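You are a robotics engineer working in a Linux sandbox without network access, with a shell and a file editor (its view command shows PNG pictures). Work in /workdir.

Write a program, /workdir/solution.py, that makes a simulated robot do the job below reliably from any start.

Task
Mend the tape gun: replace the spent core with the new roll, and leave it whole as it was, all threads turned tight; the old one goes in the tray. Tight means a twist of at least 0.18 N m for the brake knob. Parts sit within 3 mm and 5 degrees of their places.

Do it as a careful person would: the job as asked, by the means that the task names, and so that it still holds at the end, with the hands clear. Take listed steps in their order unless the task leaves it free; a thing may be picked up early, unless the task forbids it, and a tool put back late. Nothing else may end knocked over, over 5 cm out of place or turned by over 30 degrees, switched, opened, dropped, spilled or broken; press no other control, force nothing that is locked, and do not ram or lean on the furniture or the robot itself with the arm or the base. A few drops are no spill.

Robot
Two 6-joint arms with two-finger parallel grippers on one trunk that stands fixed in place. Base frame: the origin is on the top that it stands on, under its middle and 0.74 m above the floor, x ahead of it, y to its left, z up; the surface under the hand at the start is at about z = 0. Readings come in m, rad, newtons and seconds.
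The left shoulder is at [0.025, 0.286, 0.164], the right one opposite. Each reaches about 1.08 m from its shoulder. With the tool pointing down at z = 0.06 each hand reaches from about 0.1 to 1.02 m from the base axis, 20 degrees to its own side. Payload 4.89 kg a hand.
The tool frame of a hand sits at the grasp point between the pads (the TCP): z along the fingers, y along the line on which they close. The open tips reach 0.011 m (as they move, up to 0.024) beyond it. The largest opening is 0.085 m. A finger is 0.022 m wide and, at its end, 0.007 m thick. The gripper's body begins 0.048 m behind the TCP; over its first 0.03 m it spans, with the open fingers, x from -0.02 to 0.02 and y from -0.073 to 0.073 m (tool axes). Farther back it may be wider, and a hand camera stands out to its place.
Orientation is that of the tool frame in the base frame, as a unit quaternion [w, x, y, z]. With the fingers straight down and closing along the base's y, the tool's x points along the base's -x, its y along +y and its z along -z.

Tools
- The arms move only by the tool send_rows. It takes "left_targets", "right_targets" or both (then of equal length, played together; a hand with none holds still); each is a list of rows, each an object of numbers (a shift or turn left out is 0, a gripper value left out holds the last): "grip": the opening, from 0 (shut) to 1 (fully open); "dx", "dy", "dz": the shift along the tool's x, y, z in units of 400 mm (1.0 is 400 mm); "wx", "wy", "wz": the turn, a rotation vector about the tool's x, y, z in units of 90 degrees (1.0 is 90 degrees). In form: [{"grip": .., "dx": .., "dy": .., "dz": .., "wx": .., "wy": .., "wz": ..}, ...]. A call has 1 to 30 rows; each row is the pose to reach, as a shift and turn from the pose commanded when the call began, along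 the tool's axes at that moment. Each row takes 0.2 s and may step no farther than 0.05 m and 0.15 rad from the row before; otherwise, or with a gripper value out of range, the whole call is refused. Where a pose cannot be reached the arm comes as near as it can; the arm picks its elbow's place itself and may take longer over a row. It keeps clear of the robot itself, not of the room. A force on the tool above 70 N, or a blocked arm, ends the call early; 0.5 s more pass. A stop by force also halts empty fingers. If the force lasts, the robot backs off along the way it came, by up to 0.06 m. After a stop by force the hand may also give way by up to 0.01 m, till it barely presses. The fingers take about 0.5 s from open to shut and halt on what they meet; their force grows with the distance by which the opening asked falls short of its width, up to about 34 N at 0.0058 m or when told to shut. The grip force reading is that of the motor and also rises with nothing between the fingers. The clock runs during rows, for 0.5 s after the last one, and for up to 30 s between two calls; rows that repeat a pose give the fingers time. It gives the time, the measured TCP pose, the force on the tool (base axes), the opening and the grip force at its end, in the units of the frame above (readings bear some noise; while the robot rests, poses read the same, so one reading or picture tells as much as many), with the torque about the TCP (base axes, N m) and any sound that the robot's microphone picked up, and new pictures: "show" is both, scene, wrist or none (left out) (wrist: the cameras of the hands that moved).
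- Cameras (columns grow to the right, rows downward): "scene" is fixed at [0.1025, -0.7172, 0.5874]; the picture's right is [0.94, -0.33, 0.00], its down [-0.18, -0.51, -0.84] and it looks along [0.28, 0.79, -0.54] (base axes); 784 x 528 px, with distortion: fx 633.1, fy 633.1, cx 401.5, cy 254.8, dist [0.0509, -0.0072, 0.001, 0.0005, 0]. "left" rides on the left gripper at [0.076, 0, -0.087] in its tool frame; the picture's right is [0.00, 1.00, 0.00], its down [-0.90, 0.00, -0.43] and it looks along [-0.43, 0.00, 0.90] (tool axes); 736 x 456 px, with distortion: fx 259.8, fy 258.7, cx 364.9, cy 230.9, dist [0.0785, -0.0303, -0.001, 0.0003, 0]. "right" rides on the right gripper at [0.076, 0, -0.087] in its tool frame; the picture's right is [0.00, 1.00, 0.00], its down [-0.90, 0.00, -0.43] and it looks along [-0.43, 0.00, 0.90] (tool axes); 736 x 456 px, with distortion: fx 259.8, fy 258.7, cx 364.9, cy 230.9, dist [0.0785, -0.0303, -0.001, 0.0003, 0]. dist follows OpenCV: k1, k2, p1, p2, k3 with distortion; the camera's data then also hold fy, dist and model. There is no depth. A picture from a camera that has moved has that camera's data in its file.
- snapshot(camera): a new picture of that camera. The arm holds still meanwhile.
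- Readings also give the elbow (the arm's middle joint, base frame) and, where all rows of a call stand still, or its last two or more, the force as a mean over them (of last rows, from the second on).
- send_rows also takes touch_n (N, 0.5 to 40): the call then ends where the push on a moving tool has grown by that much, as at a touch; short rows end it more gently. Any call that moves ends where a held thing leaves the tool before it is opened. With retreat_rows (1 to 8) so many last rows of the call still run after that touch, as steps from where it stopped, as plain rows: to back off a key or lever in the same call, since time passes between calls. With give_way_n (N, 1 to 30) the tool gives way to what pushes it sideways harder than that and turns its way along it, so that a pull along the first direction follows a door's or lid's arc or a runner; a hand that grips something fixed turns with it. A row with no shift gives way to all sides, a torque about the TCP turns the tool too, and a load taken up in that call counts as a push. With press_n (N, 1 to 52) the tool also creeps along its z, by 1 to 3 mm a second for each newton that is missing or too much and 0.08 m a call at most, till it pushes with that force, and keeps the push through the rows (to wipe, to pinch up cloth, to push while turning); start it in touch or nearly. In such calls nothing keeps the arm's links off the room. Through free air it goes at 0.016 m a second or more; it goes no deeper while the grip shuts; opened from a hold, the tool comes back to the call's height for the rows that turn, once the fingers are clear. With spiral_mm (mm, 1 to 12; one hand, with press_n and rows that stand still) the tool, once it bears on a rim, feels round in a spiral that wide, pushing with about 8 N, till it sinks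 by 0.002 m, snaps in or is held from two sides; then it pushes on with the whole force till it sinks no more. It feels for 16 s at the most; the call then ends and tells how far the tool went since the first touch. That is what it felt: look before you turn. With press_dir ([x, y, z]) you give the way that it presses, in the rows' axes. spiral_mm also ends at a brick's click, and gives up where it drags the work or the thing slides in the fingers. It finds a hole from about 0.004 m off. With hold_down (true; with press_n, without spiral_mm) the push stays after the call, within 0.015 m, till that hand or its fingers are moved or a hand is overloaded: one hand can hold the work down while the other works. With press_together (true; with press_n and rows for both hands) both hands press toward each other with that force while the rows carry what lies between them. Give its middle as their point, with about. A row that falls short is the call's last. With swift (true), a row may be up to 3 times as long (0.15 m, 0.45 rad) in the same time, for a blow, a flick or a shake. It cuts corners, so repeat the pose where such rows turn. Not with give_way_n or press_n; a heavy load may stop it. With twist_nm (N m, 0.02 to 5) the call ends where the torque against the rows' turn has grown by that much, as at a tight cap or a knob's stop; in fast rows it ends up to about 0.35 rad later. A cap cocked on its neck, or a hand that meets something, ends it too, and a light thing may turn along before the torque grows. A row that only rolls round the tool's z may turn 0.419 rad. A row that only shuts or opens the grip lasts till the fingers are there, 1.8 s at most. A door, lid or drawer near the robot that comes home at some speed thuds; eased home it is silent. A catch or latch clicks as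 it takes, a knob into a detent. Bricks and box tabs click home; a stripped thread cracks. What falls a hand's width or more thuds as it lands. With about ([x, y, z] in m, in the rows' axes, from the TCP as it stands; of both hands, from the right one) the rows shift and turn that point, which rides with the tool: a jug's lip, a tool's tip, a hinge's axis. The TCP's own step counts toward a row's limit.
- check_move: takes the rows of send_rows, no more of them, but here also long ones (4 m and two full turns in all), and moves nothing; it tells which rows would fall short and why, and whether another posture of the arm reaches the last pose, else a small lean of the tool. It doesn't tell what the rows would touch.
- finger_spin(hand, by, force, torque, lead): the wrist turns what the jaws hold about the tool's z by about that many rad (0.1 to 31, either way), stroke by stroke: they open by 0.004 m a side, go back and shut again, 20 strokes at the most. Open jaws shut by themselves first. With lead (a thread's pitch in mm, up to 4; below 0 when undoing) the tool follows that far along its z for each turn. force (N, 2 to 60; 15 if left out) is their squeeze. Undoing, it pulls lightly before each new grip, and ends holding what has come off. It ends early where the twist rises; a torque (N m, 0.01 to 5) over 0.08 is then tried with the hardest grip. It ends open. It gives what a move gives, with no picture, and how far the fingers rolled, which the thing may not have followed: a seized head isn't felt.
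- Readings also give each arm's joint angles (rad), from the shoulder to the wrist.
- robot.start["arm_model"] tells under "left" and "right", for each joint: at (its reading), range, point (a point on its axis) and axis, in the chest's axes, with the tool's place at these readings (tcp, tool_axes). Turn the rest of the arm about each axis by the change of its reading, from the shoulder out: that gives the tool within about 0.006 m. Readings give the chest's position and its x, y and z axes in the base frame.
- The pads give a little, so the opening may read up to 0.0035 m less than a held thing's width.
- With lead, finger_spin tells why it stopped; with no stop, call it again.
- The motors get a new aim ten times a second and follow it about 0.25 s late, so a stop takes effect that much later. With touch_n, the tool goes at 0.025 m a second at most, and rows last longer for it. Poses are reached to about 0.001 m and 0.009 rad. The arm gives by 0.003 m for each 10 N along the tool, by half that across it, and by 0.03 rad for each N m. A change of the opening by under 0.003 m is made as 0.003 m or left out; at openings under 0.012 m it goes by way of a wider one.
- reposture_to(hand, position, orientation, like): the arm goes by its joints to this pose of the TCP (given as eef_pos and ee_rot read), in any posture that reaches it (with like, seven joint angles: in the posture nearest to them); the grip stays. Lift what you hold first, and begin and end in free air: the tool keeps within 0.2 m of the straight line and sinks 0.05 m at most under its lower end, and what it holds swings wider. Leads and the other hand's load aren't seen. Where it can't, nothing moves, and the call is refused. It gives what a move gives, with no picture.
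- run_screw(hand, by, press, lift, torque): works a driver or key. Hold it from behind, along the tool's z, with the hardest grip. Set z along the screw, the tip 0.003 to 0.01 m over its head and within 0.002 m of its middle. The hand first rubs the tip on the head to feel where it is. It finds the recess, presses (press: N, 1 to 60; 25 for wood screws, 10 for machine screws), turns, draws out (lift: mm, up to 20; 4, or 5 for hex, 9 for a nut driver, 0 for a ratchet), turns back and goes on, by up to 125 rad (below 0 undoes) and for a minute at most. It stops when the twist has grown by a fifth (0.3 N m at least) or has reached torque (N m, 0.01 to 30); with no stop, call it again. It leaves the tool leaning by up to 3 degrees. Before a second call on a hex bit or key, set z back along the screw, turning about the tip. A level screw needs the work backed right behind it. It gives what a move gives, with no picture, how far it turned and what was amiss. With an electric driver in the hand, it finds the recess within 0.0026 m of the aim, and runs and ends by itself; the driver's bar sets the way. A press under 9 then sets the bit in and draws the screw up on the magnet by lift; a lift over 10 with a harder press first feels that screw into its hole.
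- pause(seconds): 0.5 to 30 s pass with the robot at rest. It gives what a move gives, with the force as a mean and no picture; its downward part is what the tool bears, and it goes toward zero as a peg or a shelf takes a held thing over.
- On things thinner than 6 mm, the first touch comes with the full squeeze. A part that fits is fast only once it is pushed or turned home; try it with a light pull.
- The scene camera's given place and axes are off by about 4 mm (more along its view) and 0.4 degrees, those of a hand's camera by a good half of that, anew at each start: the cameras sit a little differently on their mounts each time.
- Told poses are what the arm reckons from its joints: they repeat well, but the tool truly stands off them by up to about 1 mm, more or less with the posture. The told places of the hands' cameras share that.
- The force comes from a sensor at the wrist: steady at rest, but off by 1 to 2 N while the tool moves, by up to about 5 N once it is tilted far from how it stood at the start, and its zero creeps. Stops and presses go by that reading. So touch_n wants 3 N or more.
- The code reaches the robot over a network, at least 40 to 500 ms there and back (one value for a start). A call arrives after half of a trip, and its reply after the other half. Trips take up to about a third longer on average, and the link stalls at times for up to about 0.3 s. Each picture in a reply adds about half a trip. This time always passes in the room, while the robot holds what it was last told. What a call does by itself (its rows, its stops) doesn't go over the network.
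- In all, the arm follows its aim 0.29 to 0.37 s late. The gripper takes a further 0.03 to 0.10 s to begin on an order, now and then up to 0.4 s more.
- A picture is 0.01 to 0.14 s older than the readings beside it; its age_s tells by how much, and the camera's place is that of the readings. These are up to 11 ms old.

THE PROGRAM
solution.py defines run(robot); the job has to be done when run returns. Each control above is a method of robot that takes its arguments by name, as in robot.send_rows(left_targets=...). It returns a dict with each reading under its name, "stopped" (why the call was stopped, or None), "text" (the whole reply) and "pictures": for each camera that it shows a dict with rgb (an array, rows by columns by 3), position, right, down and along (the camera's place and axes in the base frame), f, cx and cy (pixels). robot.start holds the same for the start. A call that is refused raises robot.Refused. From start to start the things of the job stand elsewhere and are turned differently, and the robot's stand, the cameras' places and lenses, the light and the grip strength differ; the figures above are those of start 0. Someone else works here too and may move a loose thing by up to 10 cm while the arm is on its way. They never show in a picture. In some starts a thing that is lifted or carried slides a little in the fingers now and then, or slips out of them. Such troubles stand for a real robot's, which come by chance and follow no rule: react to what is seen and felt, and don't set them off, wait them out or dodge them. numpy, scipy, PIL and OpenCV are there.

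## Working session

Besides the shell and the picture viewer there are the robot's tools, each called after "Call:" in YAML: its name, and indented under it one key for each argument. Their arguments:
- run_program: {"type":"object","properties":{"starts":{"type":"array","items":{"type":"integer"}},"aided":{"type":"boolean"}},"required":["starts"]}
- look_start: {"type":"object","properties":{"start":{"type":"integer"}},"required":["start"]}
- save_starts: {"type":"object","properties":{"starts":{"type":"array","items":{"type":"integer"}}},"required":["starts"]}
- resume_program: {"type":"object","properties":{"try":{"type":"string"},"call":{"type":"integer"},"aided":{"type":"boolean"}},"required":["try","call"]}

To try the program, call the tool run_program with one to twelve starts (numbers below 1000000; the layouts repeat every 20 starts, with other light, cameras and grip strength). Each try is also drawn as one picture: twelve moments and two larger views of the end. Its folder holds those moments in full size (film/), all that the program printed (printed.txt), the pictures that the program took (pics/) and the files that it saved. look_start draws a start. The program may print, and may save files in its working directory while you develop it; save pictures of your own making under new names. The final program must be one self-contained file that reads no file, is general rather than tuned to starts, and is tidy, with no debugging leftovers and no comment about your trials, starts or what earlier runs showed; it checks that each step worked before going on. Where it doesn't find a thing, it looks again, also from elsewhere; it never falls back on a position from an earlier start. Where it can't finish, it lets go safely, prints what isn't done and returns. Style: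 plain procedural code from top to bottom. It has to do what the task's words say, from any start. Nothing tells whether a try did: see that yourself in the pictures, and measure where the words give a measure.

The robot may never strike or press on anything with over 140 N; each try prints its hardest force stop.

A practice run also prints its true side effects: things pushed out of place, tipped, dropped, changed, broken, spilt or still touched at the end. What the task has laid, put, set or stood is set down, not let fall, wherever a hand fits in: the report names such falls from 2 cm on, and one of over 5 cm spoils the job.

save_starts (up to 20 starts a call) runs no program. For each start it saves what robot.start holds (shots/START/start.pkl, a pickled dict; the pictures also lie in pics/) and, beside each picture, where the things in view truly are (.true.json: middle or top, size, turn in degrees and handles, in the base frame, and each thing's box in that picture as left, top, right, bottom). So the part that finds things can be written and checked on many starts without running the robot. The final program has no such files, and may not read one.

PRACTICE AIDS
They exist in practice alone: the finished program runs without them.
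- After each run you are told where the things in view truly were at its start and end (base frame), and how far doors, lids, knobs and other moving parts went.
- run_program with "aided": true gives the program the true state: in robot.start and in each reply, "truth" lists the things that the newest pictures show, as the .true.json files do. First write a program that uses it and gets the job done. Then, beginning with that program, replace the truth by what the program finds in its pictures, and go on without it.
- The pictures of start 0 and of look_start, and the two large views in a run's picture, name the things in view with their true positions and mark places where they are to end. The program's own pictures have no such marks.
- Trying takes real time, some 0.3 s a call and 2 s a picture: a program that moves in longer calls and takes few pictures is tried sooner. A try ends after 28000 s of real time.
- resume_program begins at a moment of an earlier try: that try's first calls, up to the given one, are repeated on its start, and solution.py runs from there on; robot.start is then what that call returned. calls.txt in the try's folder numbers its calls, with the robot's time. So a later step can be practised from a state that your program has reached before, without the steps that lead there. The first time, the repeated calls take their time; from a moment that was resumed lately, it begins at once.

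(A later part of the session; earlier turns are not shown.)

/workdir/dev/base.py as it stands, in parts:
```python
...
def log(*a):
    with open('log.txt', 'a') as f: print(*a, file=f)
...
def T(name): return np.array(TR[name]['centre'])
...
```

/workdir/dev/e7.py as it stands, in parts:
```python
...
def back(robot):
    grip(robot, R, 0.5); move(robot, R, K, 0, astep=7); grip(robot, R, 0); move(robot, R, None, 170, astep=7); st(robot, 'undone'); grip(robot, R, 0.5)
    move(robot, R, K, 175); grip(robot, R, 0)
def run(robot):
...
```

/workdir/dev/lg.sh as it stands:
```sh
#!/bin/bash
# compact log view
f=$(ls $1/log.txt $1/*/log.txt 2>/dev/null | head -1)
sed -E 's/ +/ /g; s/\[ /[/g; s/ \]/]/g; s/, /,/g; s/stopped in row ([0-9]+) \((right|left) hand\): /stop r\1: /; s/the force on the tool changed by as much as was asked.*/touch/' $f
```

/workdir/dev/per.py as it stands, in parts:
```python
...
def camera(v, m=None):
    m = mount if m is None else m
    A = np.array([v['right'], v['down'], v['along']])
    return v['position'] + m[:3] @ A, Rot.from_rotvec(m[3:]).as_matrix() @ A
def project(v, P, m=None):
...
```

```bash
cd /workdir/dev; cat > final.py <<'EOF'
"""Reloads the tape gun: knob and disc off, spent core into the tray, new roll on, disc and knob back.

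The right hand does the work and all the looking; the left holds the gun while the knob is turned.
Things are found by matching models of their edges to pictures of the right hand's camera.
Lengths are in metres, angles in degrees. A pose is a pair (middle, rotation matrix).
"""
import cv2
import numpy as np
from scipy.spatial.transform import Rotation as Rot

UP = np.array([0., 0., 1.])
LEVEL = np.eye(3)
DOWN = np.diag([-1., 1., -1.])
BOARD = 0.009
CRUISE = 0.135
PITCH = 0.00125
TIGHT = 0.3
TRIES = 7

# seat: height of the middle when mounted. wall, depth: the grasp point, out from the axis and up from the middle.
PARTS = {
    'knob': dict(radius=0.015, half=0.009, seat=0.087, wall=0., depth=0.019, width=0.0293, opening=0.55),
    'disc': dict(radius=0.047, half=0.0075, seat=0.0708, wall=0., depth=0.0215, width=0.0256, opening=0.55),
    'core': dict(radius=0.0425, half=0.024, seat=0.0395, wall=0.0403, depth=0.0255, width=0.0054, opening=0.25),
    'roll': dict(radius=0.058, half=0.024, seat=0.0395, wall=0.048, depth=0.019, width=0.0207, opening=0.45),
}

# Which of the three shifts and three turns of a pose are unknown.
SLIDES = np.array([1, 1, 0, 0, 0, 0])
SLIDES_AND_TURNS = np.array([1, 1, 0, 0, 0, 1])
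TUMBLES = np.array([1, 1, 1, 1, 1, 0])

reading, aim, poses, held = {}, {}, {}, {}
mount = np.zeros(6)


class Mishap(Exception):
    """A step did not work, but can be tried again."""


# ---------------------------------------------------------------- edge models

def ring(radius, height, end=1, wall=0, at=(0, 0)):
    """Points of a circular edge: place, direction, and the normals of the two faces that it is seen from."""
    turn = np.linspace(0, 2 * np.pi, int(np.clip(2000 * radius, 12, 72)), endpoint=False)
    out = np.stack([np.cos(turn), np.sin(turn), 0 * turn], 1)
    return np.hstack([out * radius + [*at, height], np.cross(UP, out), 0 * out + end * UP, out * wall])


def line(start, end, gap=0.003):
    """Points of a straight edge that is seen from above."""
    length = np.linalg.norm(np.subtract(end, start))
    points = np.linspace(start, end, int(length / gap) + 3)[1:-1]
    return np.hstack([points, np.tile([*np.subtract(end, start) / length, *UP, 0, 0, 0], (len(points), 1))])


def outline(height, corners, gap=0.003):
    return np.vstack([line((*a, height), (*b, height), gap) for a, b in zip(corners, corners[1:] + corners[:1])])


def box(x0, x1, y0, y1):
    return [(x0, y0), (x1, y0), (x1, y1), (x0, y1)]


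def spun(angle):
    return Rot.from_euler('z', angle, degrees=True).as_matrix()


def heading(turn):
    return np.degrees(np.arctan2(turn[1, 0], turn[0, 0]))


def tilt(turn):
    return np.degrees(np.arccos(np.clip(turn[2, 2], -1, 1)))


# The gun's origin is the foot of its spindle; x points to the roller and y to the handle.
RIBS = [[tuple(spun(angle)[:2, :2] @ corner) for corner in box(0.013, 0.032, -0.003, 0.003)] for angle in (90, 210, 330)]
BRACKET = [(0.080, 0.017), (0.080, 0.031), (0.086, 0.068), (0.097, 0.0765), (0.110, 0.067), (0.120, 0.021)]
HANDLE = [(-0.003, 0.085), (0.034, 0.09), (-0.008, 0.205), (-0.044, 0.195)]
HANDLE_GRIP = np.array([-0.0149, 0.165, 0.04])
FRAME = [ring(0.0048, 0.0695, at=(0.0985, 0.0642)), ring(0.0036, 0.0695, at=(0.0853, 0.023)), outline(0.0685, BRACKET),
         outline(0.041, [(-0.0065, 0.126), (0.008, 0.1265), (-0.013, 0.193), (-0.0295, 0.187)])]
HUB = [ring(0.013, 0.062), ring(0.003, 0.0915), *[outline(0.059, rib) for rib in RIBS]]
EDGES = {name: np.vstack(edges) for name, edges in {
    'knob': [ring(0.015, 0.009, 1, 1), ring(0.004, 0.009), ring(0.015, -0.004, -1, 1), ring(0.009, -0.009, -1),
             ring(0.004, -0.009, -1)],
    'disc': [ring(0.047, -0.0045), ring(0.047, -0.0075, -1, 1), ring(0.013, 0.0075, 1, 1), ring(0.0042, 0.0075),
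             ring(0.0042, -0.0075, -1)],
    'core': [ring(radius, 0.024 * end, end, wall) for end in (1, -1) for radius, wall in ((0.0425, 1), (0.038, 0))],
    'roll': [ring(radius, 0.024 * end, end, wall) for end in (1, -1)
             for radius, wall in ((0.058, 1), (0.0425, 0), (0.038, 0))],
    'tray': [outline(0.039, box(-0.075, 0.075, -0.07, 0.07), 0.006)],
    'leaflet': [line((0, -0.21, BOARD), (0, 0.21, BOARD), 0.008),
                *[line((0, y, BOARD), (0.19, y, 0.274), 0.008) for y in (-0.21, 0.21)]],
    'top': [ring(0.015, 0.096), ring(0.004, 0.096), ring(0.047, 0.0663)],
    'gun with knob': [*FRAME, ring(0.015, 0.096), ring(0.004, 0.096), ring(0.047, 0.0663)],
    'gun with disc': [*FRAME, ring(0.013, 0.0783), ring(0.003, 0.0915), ring(0.047, 0.0663)],
    'gun with core': [*FRAME, *HUB, ring(0.038, 0.0635), ring(0.0425, 0.0635)],
    'gun bare': [*FRAME, *HUB, ring(0.045, 0.0155)],
}.items()}


# ---------------------------------------------------------------- pictures

def finger_boxes(width):
    """Corners of boxes, in the tool's axes, that stand for the fingers, their knuckles and the gripper's body."""
    inner = width / 2
    tip = np.sqrt(0.057 ** 2 - (inner - 0.005) ** 2) - 0.0325
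    spans = [((-0.011, 0.011), (inner, inner + 0.008), (tip - 0.04, tip)),
             ((-0.02, 0.02), (inner, inner + 0.03), (-0.07, tip - 0.033)),
             ((-0.035, 0.035), (0, 0.073), (-0.07, -0.048))]
    return [np.array([(x, side * y, z) for x in xs for y in ys for z in zs]) for xs, ys, zs in spans for side in (1, -1)]


def camera(view, error=None):
    """The camera's place and axes, corrected for how it sits on its mount."""
    error = mount if error is None else error
    return view['eye'] + error[:3] @ view['axes'], Rot.from_rotvec(error[3:]).as_matrix() @ view['axes']


def project(view, points, error=None):
    eye, axes = camera(view, error)
    seen = (points - eye) @ axes.T
    return seen[..., :2] / np.maximum(seen[..., 2:], 1e-3) * view['focal'] + view['centre']


def prepare(picture, tcp, tool, width):
    """Straightens a picture and works out where its edges are and which way they run."""
    view = dict(eye=np.array(picture['position']), axes=np.array([picture[k] for k in ('right', 'down', 'along')]),
                focal=np.array([picture['f'], picture.get('fy', picture['f'])]),
                centre=np.array([picture['cx'], picture['cy']]))
    lens = np.array([[view['focal'][0], 0, picture['cx']], [0, view['focal'][1], picture['cy']], [0, 0, 1]])
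    rows, columns = picture['rgb'].shape[:2]
    u, v = cv2.initUndistortRectifyMap(lens, np.array(picture.get('dist', [0.] * 5)), None, lens, (columns, rows), cv2.CV_32F)
    rgb = cv2.GaussianBlur(picture['rgb'].astype(np.float32), (0, 0), 0.8)
    view['log'] = np.log(cv2.remap(rgb, u, v, cv2.INTER_LINEAR, borderMode=cv2.BORDER_REPLICATE) + 30)
    clear = ((u > 0) & (v > 0) & (u < columns - 1) & (v < rows - 1)).astype(np.uint8)
    for corners in finger_boxes(width):
        cv2.fillConvexPoly(clear, cv2.convexHull(project(view, tcp + corners @ tool.T).round().astype(np.int32)), 0)
    view['clear'] = cv2.erode(clear, np.ones((7, 7)), borderValue=0).astype(np.float32)
    gx, gy = (cv2.Sobel(view['log'], -1, dx, 1 - dx) / 8 * view['clear'][..., None] for dx in (1, 0))
    power = (gx * gx + gy * gy).sum(2)
    view['gx'], view['gy'] = gx, gy
    view['floor'] = 3 * max(np.sqrt(np.median(power[view['clear'] > 0])), 0.003)
    grain = np.dstack([(gy * gy - gx * gx).sum(2), -2 * (gx * gy).sum(2)]) / (power + view['floor'] ** 2)[..., None]
    ways = np.arange(8) * np.pi / 4
    view['runs'] = (grain @ np.array([np.cos(ways), np.sin(ways)])).astype(np.float32)
    return view


def facing(edges, eyes):
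    """Which edge points are turned towards each of the eyes, given in the thing's own axes."""
    least = 0.1 * np.linalg.norm(eyes, axis=1)[:, None]
    end, wall = (eyes @ normal.T - (edges[:, :3] * normal).sum(1) > least for normal in (edges[:, 6:9], edges[:, 9:]))
    return end | wall


def rate(views, edges, middles, turns, slack=0.):
    """For each pose, the share of the edges that the pictures show, give or take the slack."""
    shown, visible, expected = np.zeros((3, len(middles)))
    points, ways = edges[:, :3].T.astype(np.float32), edges[:, 3:6].T.astype(np.float32)
    for view in views:
        eye, axes = camera(view)
        runs, clear = view['runs'], view['clear']
        size = 2 * int(slack * view['focal'][0] / (eye[2] - 0.04)) + 1
        if size > 1:
            runs = cv2.dilate(cv2.blur(runs, (3, 3)), np.ones((size, size))) * clear[..., None]
        for first in range(0, len(middles), 1000):
            some = slice(first, first + 1000)
            turn = (axes @ turns[some]).astype(np.float32)
            seen = turn @ points + ((middles[some] - eye) @ axes.T).astype(np.float32)[..., None]
            way = turn @ ways
            flat = seen[:, :2] / np.maximum(seen[:, 2:], 1e-3)
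            slope = np.arctan2(way[:, 1] - flat[:, 1] * way[:, 2], way[:, 0] - flat[:, 0] * way[:, 2])
            u, v = (np.clip(flat[:, i] * view['focal'][i] + view['centre'][i] + 0.5, 0, clear.shape[1 - i] - 1).astype(int)
                    for i in (0, 1))
            faces = facing(edges, np.einsum('ni,nij->nj', eye - middles[some], turns[some]))
            shown[some] += (runs[v, u, np.rint(slope * 8 / np.pi).astype(int) % 8] * faces).sum(1)
            visible[some] += (clear[v, u] * faces).sum(1)
            expected[some] += faces.sum(1)
    return shown / np.maximum(visible, 0.6 * expected + 1)


def match(view, edges, middle, turn, reach):
    """Pairs each edge point with the likeliest edge within so many pixels across it."""
    edges = edges[facing(edges, ((camera(view)[0] - middle) @ turn)[None])[0]]
    places = middle + edges[:, :3] @ turn.T
    pixels = project(view, places)
    along = project(view, places + 1e-3 * edges[:, 3:6] @ turn.T) - pixels
    across = along[:, ::-1] * [-1, 1] / (np.linalg.norm(along, axis=1)[:, None] + 1e-9)
    offsets = np.arange(-reach - 0.5, reach + 0.51, 0.25)
    tried = (pixels[:, None] + offsets[:, None] * across[:, None]).astype(np.float32)
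    if not len(edges):
        return edges[:, :3], pixels, across, np.zeros(0)
    gx, gy = (cv2.remap(view[name], tried, None, cv2.INTER_LINEAR) for name in ('gx', 'gy'))
    nx, ny = across.T[..., None, None]
    strength = cv2.GaussianBlur(np.linalg.norm(gx * nx + gy * ny, axis=2), (5, 1), 1.)
    good = np.linalg.norm(gy * nx - gx * ny, axis=2) < 0.6 * strength
    good[:, 1:-1] &= (strength[:, 1:-1] >= strength[:, :-2]) & (strength[:, 1:-1] > strength[:, 2:])
    good[:, [0, -1]] = False
    strength *= good
    best = np.arange(len(edges)), (strength / (strength + view['floor']) * np.exp(-0.5 * (offsets / reach) ** 2)).argmax(1)
    return edges[:, :3], tried[best], across, strength[best] ** 2 / (strength[best] ** 2 + view['floor'] ** 2)


def changed(middle, turn, change):
    """A pose shifted and turned along its own axes."""
    return middle + turn @ change[:3], turn @ Rot.from_rotvec(change[3:6]).as_matrix()


def solve(views, matches, middle, turn, change, spread, pixels):
    """The change of pose, and with twelve numbers of the camera's mount too, that fits the matches best."""
    def misfit(trial):
        place, axes = changed(middle, turn, trial)
        error = trial[6:] if len(trial) > 6 else None
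        return np.concatenate([((project(view, place + points @ axes.T, error) - found) * across).sum(1)
                               for view, (points, found, across, _) in zip(views, matches)])

    trust = np.concatenate([pairs[3] for pairs in matches])
    stiffness = (spread + 1e-6) ** -2
    for scale in np.array([3, 1.5, 1, 1]) * pixels:
        miss = misfit(change)
        slopes = np.stack([(misfit(change + 1e-5 * unit) - miss) / 1e-5 for unit in np.eye(len(change))])
        weighted = slopes * trust / (1 + (miss / scale) ** 2) ** 2
        change = change - np.linalg.solve(weighted @ slopes.T + np.diag(stiffness), weighted @ miss + stiffness * change)
    return change


def fit(views, edges, middle, turn, unknown):
    """Refines a pose that is right to a few pixels. Returns it with the share of edges shown."""
    change = np.zeros(6)
    for reach in (3, 2, 1.5):
        matches = [match(view, edges, *changed(middle, turn, change), reach) for view in views]
        change = solve(views, matches, middle, turn, change, unknown * np.repeat([0.005, 0.1], 3), reach / 2)
    middle, turn = changed(middle, turn, change)
    return middle, turn, rate(views, edges, middle[None], turn[None])[0]


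def best_apart(middles, scores, cell, each, count):
    """The best poses, but only so many from each cell of space."""
    order = np.argsort(-scores)[:100 * count]
    cells = np.floor(middles[order] / cell) @ [1, 1e3, 1e6]
    grouped = np.argsort(cells, kind='stable')
    rank = np.arange(len(order)) - np.searchsorted(cells[grouped], cells[grouped])
    return order[np.sort(grouped[rank < each])][:count]


def search(views, edges, middle, reach, turns, unknown, step):
    """Tries poses on a grid, closes in on the good ones and returns the best few, fitted."""
    random = np.random.default_rng(0)
    grid = np.stack(np.meshgrid(*[np.arange(-int(r / step), int(r / step) + 1) * step for r in reach]), -1).reshape(-1, 3)
    middles, turns = np.repeat(middle + grid, len(turns), 0), np.tile(turns, (len(grid), 1, 1))
    size = np.linalg.norm(edges[:, :2], axis=1).mean()
    while step > 0.0016:
        scores = rate(views, edges[::int(1 + 250 * step * min(1, len(edges) / 200))], middles, turns, 0.6 * step)
        keep = np.repeat(best_apart(middles, scores, 0.02, 40, max(10, len(middles) // 100)), 5 * unknown.sum())
        change = random.uniform(-0.7, 0.7, (len(keep), 6)) * unknown * np.repeat([step, step / size], 3)
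        middles, turns = middles[keep] + change[:, :3], turns[keep] @ Rot.from_rotvec(change[:, 3:]).as_matrix()
        step *= 0.6
    best = best_apart(middles, rate(views, edges, middles, turns), 0.01, 2, 8)
    return sorted((fit(views, edges, middles[i], turns[i], unknown) for i in best), key=lambda found: -found[2])


def near(views, edges, middle, turn, unknown=SLIDES, reach=0.01):
    """Finds a thing that is within reach, sideways, of where it is thought to be."""
    grid = np.mgrid[-reach:reach + 1e-4:0.001, -reach:reach + 1e-4:0.001, 0:1].reshape(3, -1).T
    middles = middle + grid @ turn.T
    return fit(views, edges, middles[rate(views, edges, middles, np.tile(turn, (len(grid), 1, 1))).argmax()], turn, unknown)


def calibrate(views, middle):
    """Works out how the camera sits on its mount, from pictures of the knob and disc from all sides."""
    mount[:] = 0
    single = [near([view], EDGES['top'], middle, LEVEL, np.array([1, 1, 0.6, 0.1, 0.1, 0]), 0.014) for view in views]
    matches = [match(view, EDGES['top'], *found[:2], 1.5) for view, found in zip(views, single)]
    middle = np.mean([found[0] for found in single], 0) * [1, 1, 0]
    change, spread = np.zeros(12), np.r_[0.01 * SLIDES, np.repeat([0.002, 0.0015], 3)]
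    for pixels in (6, 1.5, 0.75, 0.75):
        if pixels < 1:
            matches = [match(view, EDGES['top'], middle + change[:3], LEVEL, 1.5) for view in views]
        change = solve(views, matches, middle, LEVEL, change, spread, pixels)
        mount[:] = change[6:]
    return fit(views, EDGES['top'], middle + change[:3], LEVEL, SLIDES)
EOF
cat > ft.py <<'EOF'
import glob, json, sys, time, numpy as np, cv2
import final as F
from final import *
np.set_printoptions(precision=2, suppress=True, linewidth=170)
NAME={'knob':'brake knob','disc':'keeper disc','core':'spent core','roll':'new roll','gun':'green tape gun','tray':'tray','leaflet':'leaflet'}
def load(f):
    d=json.load(open(f[:-3]+'json')); d['rgb']=cv2.imread(f)[...,::-1].copy()
    v=prepare(d,np.array(d['tcp']),np.array(d['tool']),d['width']); v['d']=d; v['file']=f
    return v
def V(d,pat): return [load(f) for f in sorted(glob.glob(f'{d}/{pat}.png'))]
def truth(v,p):
    for t in v['d']['truth'] or []:
        if t['name']==NAME[p]: return t
def tru(v,p): return np.array(truth(v,p)['centre'])
def draw(v,items,zoom=1,crop=None,gamma=0.7):
    im=np.clip(np.exp(v['log'])-30,0,255); im=((im/255)**gamma*255*(0.6+0.4*v['clear'][...,None])).astype('uint8')
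    o=np.zeros(2)
    if crop is not None:
        o=np.clip(project(v,crop[0]).round()-crop[1],0,np.array(im.shape[1::-1])-2*crop[1]).astype(int); im=im[o[1]:o[1]+2*crop[1],o[0]:o[0]+2*crop[1]]
    im=cv2.resize(im,None,fx=zoom,fy=zoom,interpolation=cv2.INTER_CUBIC)
    for k,(e,c,R) in enumerate(items):
        e=e[facing(e,((camera(v)[0]-c)@R)[None])[0]]
        for u in (project(v,c+e[:,:3]@R.T)-o+0.5)*zoom-0.5:
            if np.abs(u).max()<5000: cv2.circle(im,tuple(u.round().astype(int)),int(zoom>1.5),[(255,0,255),(0,255,255),(255,60,0)][k%3],-1)
    return im
def save(ims,cols,f='/tmp/m.png'):
    ims=ims+[0*ims[0]]*(-len(ims)%cols)
    cv2.imwrite(f,np.vstack([np.hstack(ims[i:i+cols]) for i in range(0,len(ims),cols)])[...,::-1])
EOF
cat > f1.py <<'EOF'
from ft import *
ims=[]
for d in sorted(glob.glob('../runs/00[78]_*')):
    mount[:]=0; vs=V(d,'v00?_survey'); out=[d[-7:]]; it=[]
    for name,z,turns,unk,step,key in [('gun with knob',0,[spun(a) for a in range(0,360,8)],SLIDES_AND_TURNS,0.012,'knob'),('tray',0,[spun(a) for a in range(0,180,10)],SLIDES_AND_TURNS,0.012,'tray'),('leaflet',0,[spun(a) for a in range(-40,41,5)],SLIDES_AND_TURNS,0.012,'leaflet'),('roll',0.033,[LEVEL],SLIDES,0.006,'roll')]:
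        t=time.time(); r=search(vs,EDGES[name],np.array([0.42,0,z]),(0.27,0.55,0),np.array(turns),unk,step)
        c,R,q=r[0]; alt=[f[2] for f in r if np.linalg.norm(f[0]-c)>0.02]
        out.append(f"{key} {(c-tru(vs[0],key))[:2]*1000} {heading(R):.0f} q{q:.2f}/{max(alt+[0]):.2f} {time.time()-t:.1f}s"); it.append((EDGES[name],c,R))
    vk=V(d,'v0??_knob'); c,R,q=calibrate(vk,it[0][1]); out.append(f'cal {(c-tru(vk[0],"knob"))[:2]*1000} q{q:.2f}')
    print(' | '.join(out))
    if len(ims)<2: ims+= [draw(v,it) for v in vs]
save(ims,2)
EOF
python f1.py
```

```text
Traceback (most recent call last):
  File "/workdir/dev/f1.py", line 8, in <module>
    out.append(f"{key} {(c-tru(vs[0],key))[:2]*1000} {heading(R):.0f} q{q:.2f}/{max(alt+[0]):.2f} {time.time()-t:.1f}s"); it.append((EDGES[name],c,R))
                           ~~~^^^^^^^^^^^
  File "/workdir/dev/ft.py", line 14, in tru
    def tru(v,p): return np.array(truth(v,p)['centre'])
                                  ~~~~~~~~~~^^^^^^^^^^
TypeError: 'NoneType' object is not subscriptable
```

View /tmp/m.png

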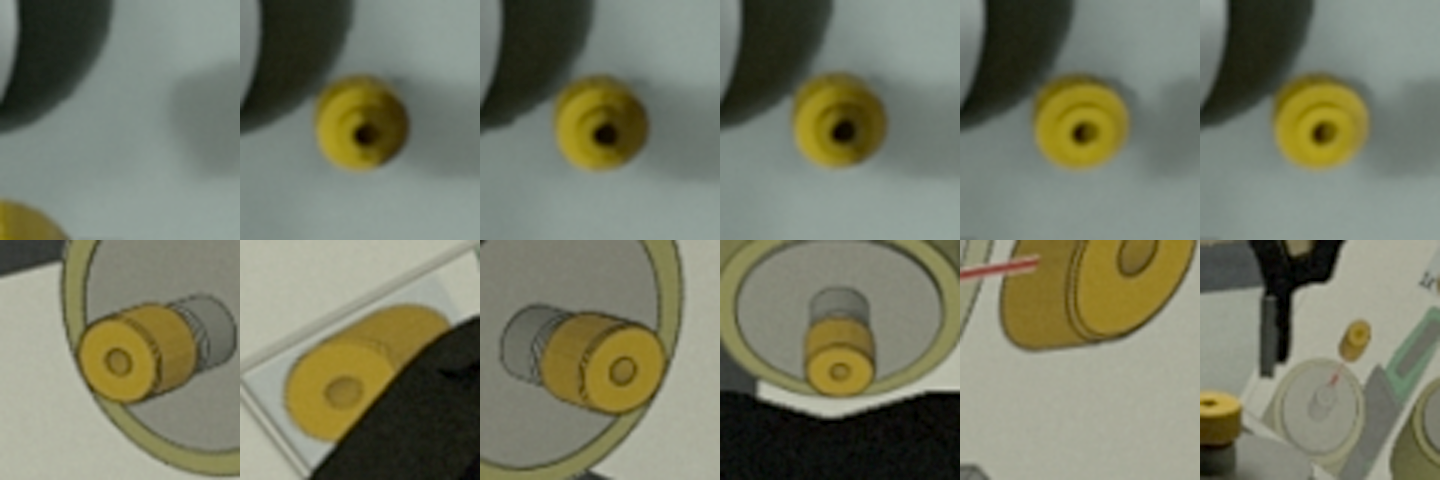

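```bash
cd /workdir/dev; sed -i "s/^def tru(v,p): .*/def tru(v,p): return np.array(truth(v,p)['centre']) if truth(v,p) else np.full(3,np.nan)/" ft.py; python f1.py
```

```text
_start1 | knob [-3.93 -0.37] 80 q0.74/0.00 1.0s | tray [nan nan] 89 q0.69/0.00 0.4s | leaflet [-443.83 -176.08] 0 q0.52/0.00 0.4s | roll [-3.38  2.25] 0 q0.74/0.00 0.3s | cal [-0.54  0.97] q0.81
start12 | knob [-0.35  3.85] 80 q0.80/0.00 1.0s | tray [2.19 4.38] 90 q0.82/0.00 0.4s | leaflet [-441.57   50.34] -0 q0.52/0.00 0.4s | roll [-0.71  3.97] 0 q0.79/0.00 0.3s | cal [-0.08  0.72] q0.82
_start2 | knob [ 2.31 -3.12] 80 q0.76/0.00 1.0s | tray [nan nan] 89 q0.79/0.00 0.4s | leaflet [-437.45 -176.45] -0 q0.55/0.00 0.4s | roll [ 2.78 -1.09] 0 q0.86/0.00 0.3s | cal [0.4  0.22] q0.84
_start9 | knob [-0.31  0.06] 80 q0.78/0.00 1.0s | tray [nan nan] 90 q0.71/0.00 0.4s | leaflet [-440.92  -81.01] 0 q0.53/0.00 0.4s | roll [0.11 1.65] 0 q0.86/0.00 0.3s | cal [0.95 0.31] q0.87
start12 | knob [-0.35  3.85] 80 q0.80/0.00 1.0s | tray [2.19 4.38] 90 q0.82/0.00 0.4s | leaflet [-441.57   50.34] -0 q0.52/0.00 0.4s | roll [-0.71  3.97] 0 q0.79/0.00 0.3s | cal [0.   0.77] q0.81
start13 | knob [-3.9  -2.73] 80 q0.77/0.00 1.0s | tray [nan nan] 90 q0.75/0.00 0.4s | leaflet [-445.64  -84.15] -0 q0.52/0.52 0.4s | roll [-4.23 -1.99] 0 q0.84/0.00 0.3s | cal [ 0.57 -0.3 ] q0.84
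start16 | knob [-1.43 -0.61] 80 q0.79/0.00 1.1s | tray [-3.19 -1.31] 90 q0.85/0.00 0.4s | leaflet [-442.27   46.85] -0 q0.51/0.00 0.4s | roll [-0.76 -0.27] -0 q0.83/0.00 0.3s | cal [0.18 0.69] q0.83
_start5 | knob [-1.53  0.5 ] 80 q0.74/0.00 1.0s | tray [nan nan] 90 q0.80/0.00 0.4s | leaflet [-445.19 -178.29] -0 q0.53/0.00 0.4s | roll [-2.14 -0.17] 0 q0.84/0.00 0.3s | cal [-0.29 -0.82] q0.82
_start7 | knob [ 1.82 -1.05] 80 q0.80/0.00 1.0s | tray [nan nan] 89 q0.79/0.00 0.4s | leaflet [-439.35 -173.61] -0 q0.55/0.00 0.4s | roll [ 1.69 -1.11] 0 q0.89/0.00 0.3s | cal [ 0.27 -0.89] q0.85
_start9 | knob [-0.39  0.14] 80 q0.78/0.00 1.0s | tray [nan nan] 90 q0.77/0.00 0.4s | leaflet [-441.14  -81.58] 0 q0.53/0.00 0.4s | roll [0.03 1.62] 0 q0.86/0.00 0.3s | cal [0.91 0.22] q0.86
```

```bash
cd /workdir/dev; cat > f2.py <<'EOF'
from ft import *
d='../runs/008_start9'
vk=V(d,'v0??_knob'); c,R,q=calibrate(vk,tru(vk[0],'knob')*[1,1,0])
vs=V(d,'v00?_survey')
g=near(vk,EDGES['gun with knob'],c,spun(80),SLIDES_AND_TURNS,0.003); print(g[0]-c,heading(g[1]),g[2])
it=[(EDGES['leaflet'],np.array([0.507,-0.1,0]),LEVEL),(EDGES['gun with knob'],*g[:2]),(EDGES['tray'],np.array([0.352,0.19,0]),spun(90))]
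h=V(d,'v03[13]_hub'); gb=near(h,EDGES['gun bare'],c,spun(81),SLIDES_AND_TURNS); print(gb[0]-c,heading(gb[1]),gb[2])
save([draw(v,it) for v in vs+vk[1:3]]+[draw(v,[(EDGES['gun bare'],*gb[:2])]) for v in h],2)
EOF
python f2.py
```

```text
[-0. -0. -0.] 80.31589231904924 0.8017705847455568
[ 0.  0. -0.] 81.27857032505332 0.6405718583924708
```

View /tmp/m.png

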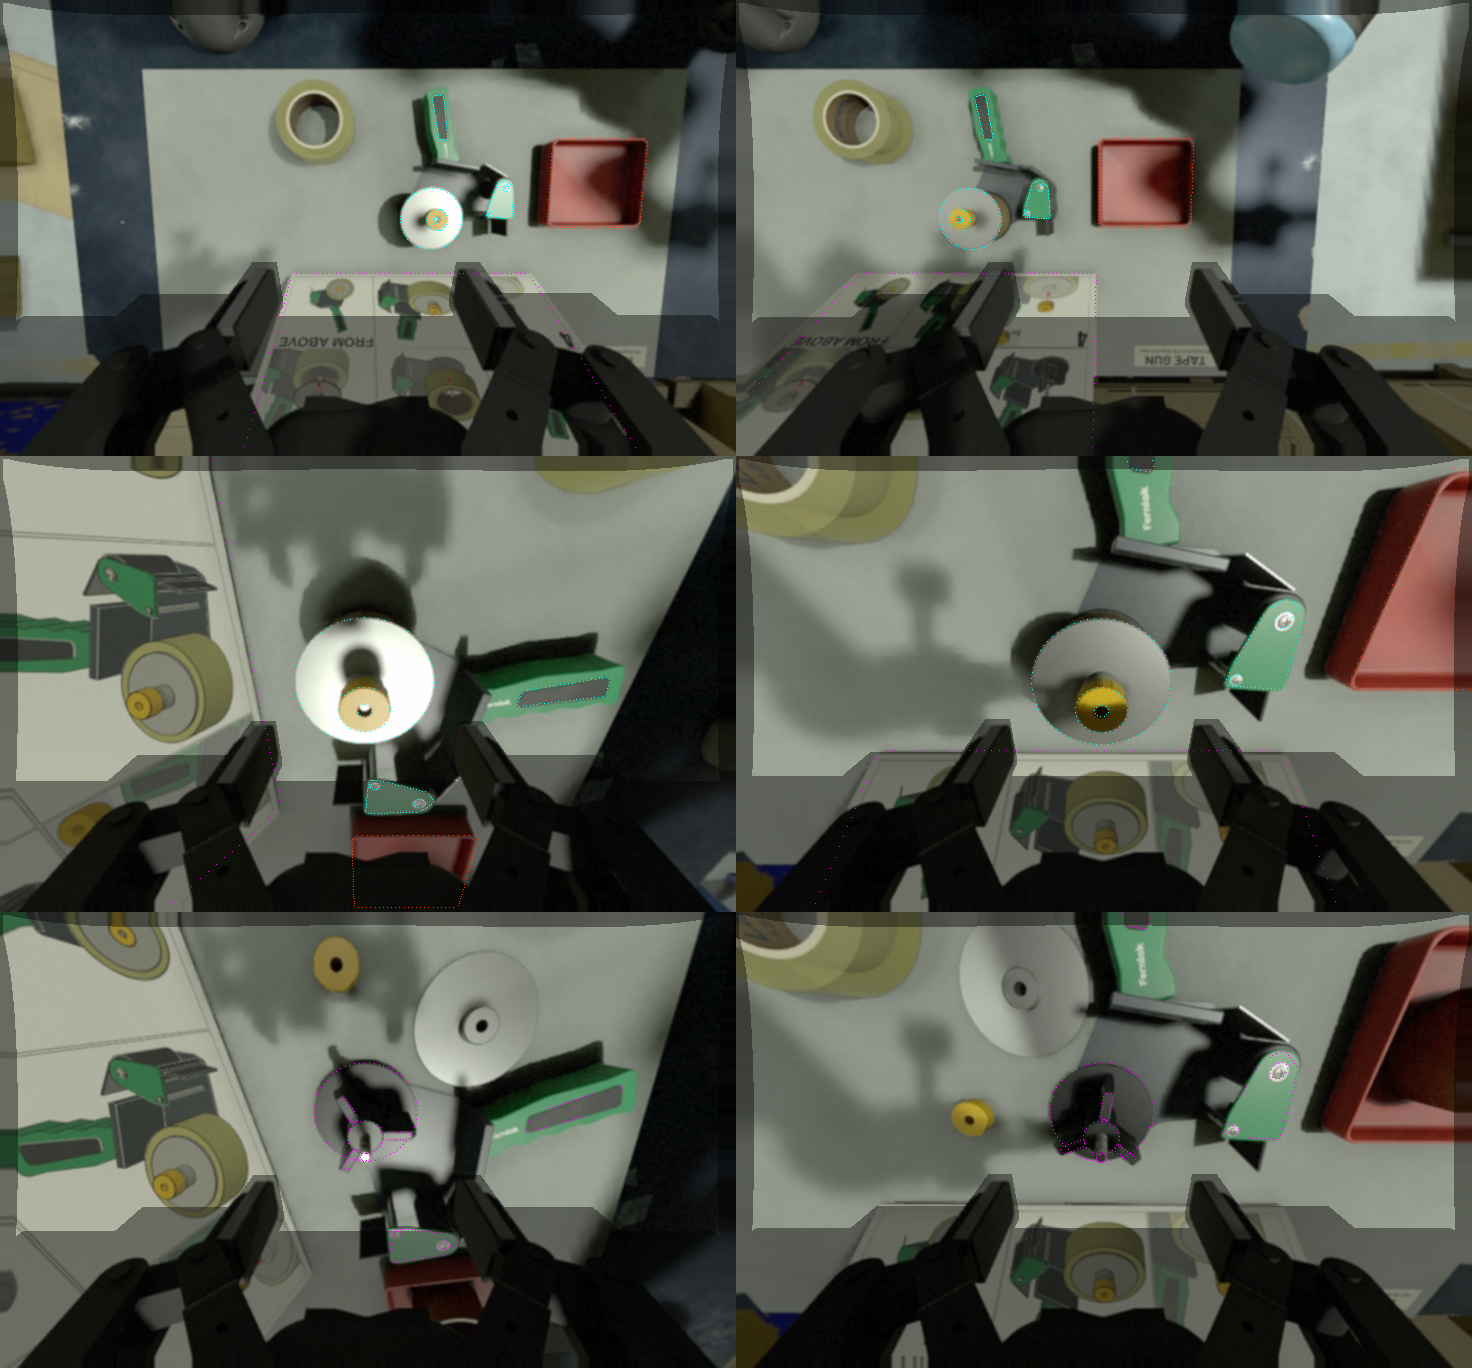

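```bash
cd /workdir/dev; python - <<'EOF'
s=open('final.py').read()
a=s.index('def search(views'); b=s.index('def calibrate(')
s=s[:a]+'''def lattice(middle, reach, step, turns, axes=LEVEL):
    """All poses with one of the turns and a middle within reach along the axes."""
    ticks = [np.arange(-int(extent / step), int(extent / step) + 1) * step for extent in reach]
    grid = np.stack(np.meshgrid(*ticks), -1).reshape(-1, 3) @ axes.T
    return np.repeat(middle + grid, len(turns), 0), np.tile(turns, (len(grid), 1, 1))


def search(views, edges, middles, turns, unknown, step):
    """Closes in on the best of many poses that lie a step apart. Returns the best few, fitted."""
    random = np.random.default_rng(0)
    size = np.linalg.norm(edges[:, :2], axis=1).mean()
    while step > 0.0016:
        scores = rate(views, edges[::int(1 + 250 * step * min(1, len(edges) / 200))], middles, turns, 0.6 * step)
        keep = np.repeat(best_apart(middles, scores, 0.02, 40, max(40, len(middles) // 100)), 5 * np.count_nonzero(unknown))
        change = random.uniform(-0.7, 0.7, (len(keep), 6)) * unknown * np.repeat([step, step / size], 3)
        middles = middles[keep] + np.einsum('nij,nj->ni', turns[keep], change[:, :3])
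        turns = turns[keep] @ Rot.from_rotvec(change[:, 3:]).as_matrix()
        step *= 0.6
    best = best_apart(middles, rate(views, edges, middles, turns), 0.01, 2, 8)
    return sorted((fit(views, edges, middles[i], turns[i], unknown) for i in best), key=lambda found: -found[2])


def near(views, edges, middle, turn, unknown=SLIDES, reach=0.01):
    """Finds a thing that is within reach, sideways, of where it is thought to be."""
    middles, turns = lattice(middle, (reach, reach, 0), 0.001, [turn], turn)
    return fit(views, edges, middles[rate(views, edges, middles, turns).argmax()], turn, unknown)


'''+s[b:]
s=s.replace("((-0.035, 0.035), (0, 0.073), (-0.07, -0.048))]","((-0.02, 0.02), (0, 0.045), (-0.07, -0.048))]").replace("((-0.02, 0.02), (inner, inner + 0.03), (-0.07, tip - 0.033))","((-0.018, 0.018), (inner, inner + 0.025), (-0.07, tip - 0.033))")
open('final.py','w').write(s)
EOF
cat > f3.py <<'EOF'
from ft import *
for d in sorted(glob.glob('../runs/00[78]_*'))[2:]:
    vk=V(d,'v0??_knob'); c,R,q=calibrate(vk,tru(vk[0],'knob')*[1,1,0]); vs=V(d,'v00?_survey')
    r=search(vs+vk,EDGES['leaflet'],*lattice(c+[0.18,0,0],(0.12,0.25,0),0.012,[spun(a) for a in range(-30,31,4)]),SLIDES_AND_TURNS,0.012)[0]
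    print(d[-7:],'leaflet',(r[0]-c)*1000,round(heading(r[1]),1),round(r[2],2))
    for p in ('knob','disc','roll','core'):
        out=[]
        for v in V(d,f'v0??_held{p}')[-2:]:
            tcp,tool=np.array(v['d']['tcp']),np.array(v['d']['tool']); s=PARTS[p]
            m=tcp+tool@[0,s['wall'],s['depth']]; T=tool@DOWN
            turns=[T@Rot.from_euler('y',a,degrees=True).as_matrix() for a in range(-30,31,3)]
            c1,R1,q=search([v],EDGES[p],*lattice(m,(0.012,0,0.012),0.002,turns,T),np.array([1,0.3,1,0,1,0]),0.002)[0]
            c2,R2,q2=near([v],EDGES[p],m,T,reach=0.004)
            t=tru(v,p)
            out.append(f"{(c1-m)@tool*1000} {Rot.from_matrix(T.T@R1).as_rotvec(degrees=True)[1]:4.1f} q{q:.2f} flat {((c2-m)@tool*1000)[:2]} q{q2:.2f} tru {((t-m)@tool*1000).round(1)}")
        if out: print('   ',p,' | '.join(out))
EOF
sed -i 's/precision=2/precision=1/' ft.py; python f3.py
```

```text
_start2 leaflet [100.3 -22.7  -0. ] -0.1 0.53
    knob [-0.2 -0.8 -0.5]  2.6 q0.88 flat [-0.8 -0.8] q0.86 tru [-0.4 -0.4 -0.3]
_start9 leaflet [100.3 -18.8  -0. ] -0.0 0.46
    knob [-0.1 -0.6 -0.1]  2.5 q0.86 flat [-0.4 -0.6] q0.85 tru [ 1.1 -0.1 -0.1]
    disc [-2.4 -0.2  1.8] -1.1 q0.74 flat [-1.6 -0.8] q0.69 tru [-0.5 -0.2 -0.6]
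start12 leaflet [100.1  -8.   -0. ] -0.1 0.47
    knob [-1.5  1.   3.1] -0.3 q0.79 flat [0.4 0.8] q0.80 tru [ 0.7 -0.4  0. ] | [ 0.7 -0.3  0.5]  5.3 q0.71 flat [ 1.2 -0.4] q0.58 tru [-0.2  0.  -0.1]
    disc [-0.5  0.4  0.6]  1.6 q0.68 flat [-0.3  0.3] q0.61 tru [0.2 0.2 0.8] | [-1.1  0.4  2.1] -0.8 q0.70 flat [0.1 1.1] q0.68 tru [-0.2  0.   1. ]
    roll [-1.2 -1.  -1.1] -0.3 q0.77 flat [-1.6  0. ] q0.69 tru [-0.1 -0.7 -1. ] | [-1.1 -0.8 -1.1] -0.3 q0.75 flat [-1.6  0.3] q0.65 tru [ 0.3 -0.4 -0.8]
    core [-1.  -0.7  4.7] -0.7 q0.75 flat [ 0.4 -1. ] q0.37 tru [-0.2 -0.7  5. ] | [-0.9 -0.5  4.4] -0.9 q0.67 flat [ 2.1 -4.5] q0.45 tru [ 0.5 -0.4  5.4]
start13 leaflet [100.6 -27.8  -0. ] 0.1 0.43
    knob [ 0.1 -0.4 -1. ]  2.6 q0.83 flat [-1.  -0.4] q0.75 tru [ 0.3  0.2 -0.7]
start16 leaflet [100.4 -19.6  -0. ] 0.2 0.38
    knob [-1.2 -0.  -0.6]  2.0 q0.80 flat [-1.9  0. ] q0.82 tru [ 0.4  0.3 -0.6]
    disc [-0.5  0.9 -0.1] -0.8 q0.74 flat [-0.6  0.9] q0.73 tru [-0.4  0.2 -0.6] | [-1.9  0.9  1.7] -1.5 q0.68 flat [-0.7  0.9] q0.66 tru [-0.2 -0.1 -0.9]
    roll [-0.6 -0.3 -1. ]  0.3 q0.77 flat [-1.4  0.8] q0.72 tru [ 0.2 -0.4 -1.3] | [-0.9 -0.4 -1.2]  0.6 q0.77 flat [-1.8  0.9] q0.66 tru [ 0.1 -0.2 -0.8]
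    core [-1.  -0.6  5.3] -0.5 q0.78 flat [ 0.8 -2.1] q0.46 tru [-0.2 -0.1  5.3] | [-0.9 -0.6  5.3] -0.2 q0.78 flat [ 0.9 -3.9] q0.49 tru [-0.1 -0.3  5.7]
_start5 leaflet [ 99.7 -21.6   0. ] -0.6 0.44
    knob [-2.6 -0.6  3. ] -0.5 q0.79 flat [-0.7 -0.7] q0.73 tru [-1.1  0.2  0.4] | [ 0.   1.  -0.5]  7.1 q0.77 flat [-0.7  1. ] q0.65 tru [-0.5 -0.2 -0.1]
    disc [ 0.5 -0.4 -0.2] -0.3 q0.73 flat [ 0.5 -0.4] q0.73 tru [ 0.5  0.7 -0.5] | [-0.2 -0.9 -0. ] -0.3 q0.76 flat [-0.2 -1. ] q0.77 tru [ 0.4  0.3 -0.4]
    roll [ 0.3 -0.7  0.7]  0.3 q0.78 flat [ 0.7 -1.5] q0.73 tru [ 0.1 -1.3  1.3] | [-0.  -0.7  1.2]  0.6 q0.74 flat [ 0.3 -1.7] q0.71 tru [-0.9 -1.4  1.6]
    core [ 0.2 -0.3  5.3]  0.1 q0.79 flat [ 1.5 -1.7] q0.44 tru [ 0.4 -0.4  5.8] | [ 0.2 -0.8  4.5]  0.3 q0.74 flat [ 2.  -3.8] q0.40 tru [ 0.1 -1.3  5.6]
_start7 leaflet [100.3 -14.6  -0. ] 0.0 0.56
    knob [-0.7 -0.3  1.5]  0.2 q0.79 flat [ 0.1 -0.2] q0.82 tru [ 0.6  0.5 -0.2] | [ 1.5  0.9 -0.3]  6.3 q0.79 flat [1.1 0.8] q0.75 tru [ 0.8 -0.4  0.7]
    disc [-1.  -0.6  3. ] -0.4 q0.76 flat [-0.4 -1.3] q0.66 tru [-0.2 -0.2  2.3] | [-1.5 -1.1  2.9] -0.4 q0.81 flat [ 0. -1.] q0.67 tru [-0.7  0.1  2.5]
    roll [ 0.8 -1.  -0.5] -0.1 q0.82 flat [ 0.6 -0.5] q0.79 tru [-0.3 -0.6 -0.1] | [ 0.5 -0.9  0.1]  0.0 q0.80 flat [ 0.5 -1. ] q0.80 tru [ 0.  -1.1  0. ]
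    core [ 0.4 -0.6  5.4] -0.5 q0.82 flat [ 2.5 -3.2] q0.42 tru [ 0.2 -0.6  5.8] | [ 0.5 -1.   4.6] -0.3 q0.78 flat [ 2.5 -3.9] q0.47 tru [ 0.  -0.3  5.3]
_start9 leaflet [100.3 -18.4  -0. ] -0.1 0.5
    knob [-1.9 -0.4  4.3] -0.3 q0.81 flat [ 0.6 -0.2] q0.77 tru [-0.1 -0.   2.2] | [ 1.2  0.7 -0.1] -0.0 q0.79 flat [1.1 0.7] q0.79 tru [-1.6  0.2  2.5]
    disc [-1.7 -0.5  0.6] -0.8 q0.71 flat [-1.5 -0.7] q0.70 tru [-0.5 -0.6  0.2] | [-2.6 -0.3  1.9] -1.5 q0.72 flat [-1.9 -0.7] q0.66 tru [-0.8 -1.3 -0.6]
    roll [ 0.  -0.9  1.1] -0.2 q0.78 flat [ 0.6 -2. ] q0.75 tru [ 0.9 -0.5  1.3] | [-0.3 -0.5  1.1] -0.4 q0.79 flat [ 0.4 -1.7] q0.70 tru [ 0.9 -0.4  1.1]
    core [-0.4 -0.7  6.1] -0.5 q0.78 flat [ 1.6 -3.4] q0.39 tru [0.2 0.4 6.5] | [-0.1 -1.1  5.9] -0.7 q0.81 flat [ 2.1 -4.2] q0.49 tru [ 1.  -0.5  6.6]
```

```bash
cd /workdir; for d in runs/008_start{5,9}; do bash dev/lg.sh $d | grep -B4 -A2 "gripcore" | cut -c1-170; done; bash dev/lg.sh runs/008_start9 | grep -B3 -E "_(setknob|setdisc|rollon|discon|knobon) " | grep -E "move|>>" | cut -c1-150 | head -24; cat dev/e7.py
```

```text
 snap v026_core roll [0.412,-0.159,0.033] y-145 t0 ; disc [0.312,-0.034,0.017] y78 t0 ; knob [0.278,-0.132,0.018] y19 t0 ; core [0.407,0.022,0.04] y81 t0 ; gun [0.335,0.0
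[203.3] move r p=[0.4471 0.0144 0.0703] a=[79.8 -0.3 0.] F=[0.4,1.0,0.5] T=[-0.17,0.05,0.0] w=0.0211 gf=0.1
 >> stop r2: touch
[204.8] grip r p=[0.4467 0.0145 0.0705] a=[79.8 -0.3 0.] F=[0.1,0.7,-0.3] T=[-0.12,0.01,0.0] w=0.0056 gf=31.3
 snap v027_gripcore roll [0.412,-0.159,0.033] y-145 t0 ; disc [0.312,-0.034,0.017] y78 t0 ; knob [0.278,-0.132,0.018] y19 t0 ; core [0.408,0.022,0.04] y80 t0 ; gun [0.335
[207.8] move r p=[0.4463 0.0151 0.1483] a=[79.8 -0.3 0.] F=[0.1,0.8,-0.5] T=[-0.12,0.0,-0.02] w=0.0056 gf=30.3
 snap v028_heldcore roll [0.412,-0.159,0.033] y-145 t0 ; disc [0.312,-0.034,0.017] y78 t0 ; knob [0.278,-0.132,0.018] y19 t0 ; core [0.407,0.022,0.117] y80 t0 ; gun [0.33
 snap v026_core roll [0.259,-0.257,0.033] y-22 t0 ; disc [0.313,-0.135,0.017] y81 t0 ; knob [0.408,-0.189,0.018] y20 t0 ; core [0.408,-0.079,0.04] y81 t0 ; gun [0.335,-0.
[196.9] move r p=[0.4479 -0.0857 0.0715] a=[79.9 -0.2 0.1] F=[1.0,-0.4,0.7] T=[0.01,0.08,-0.01] w=0.0213 gf=0.0
 >> stop r2: touch
[198.1] grip r p=[0.4478 -0.0857 0.0715] a=[79.9 -0.3 0.] F=[0.2,0.1,0.5] T=[-0.02,0.02,-0.02] w=0.0055 gf=42.1
 snap v027_gripcore roll [0.259,-0.257,0.033] y-22 t0 ; disc [0.313,-0.135,0.017] y81 t0 ; knob [0.408,-0.189,0.018] y20 t0 ; core [0.408,-0.079,0.04] y81 t0 ; gun [0.335
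[200.9] move r p=[0.4471 -0.0861 0.148] a=[79.9 -0.2 0.] F=[0.4,0.3,-0.2] T=[-0.07,0.06,-0.01] w=0.0051 gf=41.5
 snap v028_heldcore roll [0.259,-0.257,0.033] y-22 t0 ; disc [0.313,-0.135,0.017] y81 t0 ; knob [0.408,-0.189,0.018] y20 t0 ; core [0.407,-0.079,0.116] y81 t0 ; gun [0.33
[163.8] move r p=[0.4086 -0.1886 0.0446] a=[79.9 0.2 -0.] F=[0.0,-0.9,0.1] T=[0.11,0.01,0.01] w=0.0296 gf=44.3
[165.2] move r p=[0.4087 -0.1885 0.0367] a=[79.9 0.2 -0.] F=[0.4,-0.1,1.3] T=[0.02,0.01,0.0] w=0.0296 gf=44.1
 >> stop r1: touch
[182.8] move r p=[0.3125 -0.1343 0.0497] a=[0.1 0.1 0.2] F=[0.4,-0.2,0.1] T=[0.03,0.06,-0.01] w=0.0256 gf=43.9
[184.4] move r p=[0.3121 -0.1345 0.0374] a=[0.1 0.1 0.1] F=[0.6,0.2,1.0] T=[-0.03,0.06,0.02] w=0.0256 gf=44.1
 >> stop r1: touch
[236.0] move r p=[0.4563 -0.0864 0.0598] a=[80.3 0.2 -0.4] F=[0.5,0.3,-1.4] T=[-0.06,-0.01,0.0] w=0.0207 gf=43.9
 >> stop r2: touch
[238.9] move r p=[0.4552 -0.0876 0.1301] a=[80.3 0.2 -0.4] F=[0.5,-0.2,0.4] T=[0.02,0.08,0.01] w=0.0344 gf=0.0
[242.3] move r p=[0.4081 -0.0795 0.1303] a=[-0.3 -0. -0.1] F=[0.6,0.0,-0.4] T=[0.0,0.09,0.0] w=0.0471 gf=0.0
[255.7] move r p=[0.4034 -0.0779 0.0922] a=[-0.3 0.1 0.1] F=[0.2,0.2,1.7] T=[0.0,0.03,0.01] w=0.0256 gf=43.9
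 >> stop r2: touch
[258.5] move r p=[0.4024 -0.0783 0.1298] a=[-0.3 0.1 0.1] F=[-0.6,-0.1,-0.4] T=[-0.01,-0.07,-0.01] w=0.0471 gf=0.0
[286.5] move r p=[0.4035 -0.0785 0.1245] a=[190.3 0.2 0.1] F=[0.0,-0.3,0.4] T=[0.03,0.0,0.0] w=0.03 gf=43.6
[287.8] move r p=[0.4044 -0.0778 0.1195] a=[190.3 0.3 0.1] F=[0.0,0.1,0.4] T=[-0.02,0.03,-0.01] w=0.03 gf=43.9
 >> stop r1: touch
R, L = 'right', 'left'
def st(robot, tag):
    r = robot.snapshot(camera='right')
    t = {x['name']: x for x in r['truth']}
    log(f"## {tag} yaw {angles(R)[0]:.1f} knob {t['brake knob']['yaw']} {t['brake knob']['centre']} gun {t['green tape gun']['yaw']} w {S['right_grip_width']} T {S['right_wrist_torque']} {S['stopped']}")
def back(robot):
    grip(robot, R, 0.5); move(robot, R, K, 0, astep=7); grip(robot, R, 0); move(robot, R, None, 170, astep=7); st(robot, 'undone'); grip(robot, R, 0.5)
    move(robot, R, K, 175); grip(robot, R, 0)
def run(robot):
    global K
    start(robot); K = AIM[R][:3].copy()
    back(robot)
    for tw in (0.12, 0.2, 0.25, 0.3):
        move(robot, R, None, AIM[R][3] - 170 if tw < 0.15 else AIM[R][3] - 40, astep=6 if tw < 0.15 else 1.5, twist_nm=tw); st(robot, f'twist {tw}')
        grip(robot, R, 0.5); move(robot, R, K, 120); grip(robot, R, 0)
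    back(robot)
    for tq in (0.25, 0.25, 0.35):
        upd(robot.finger_spin(hand=R, by=6.0, force=20, torque=tq, lead=1.25)); rep('spin', R); sync(R); st(robot, f'spin {tq}')
```

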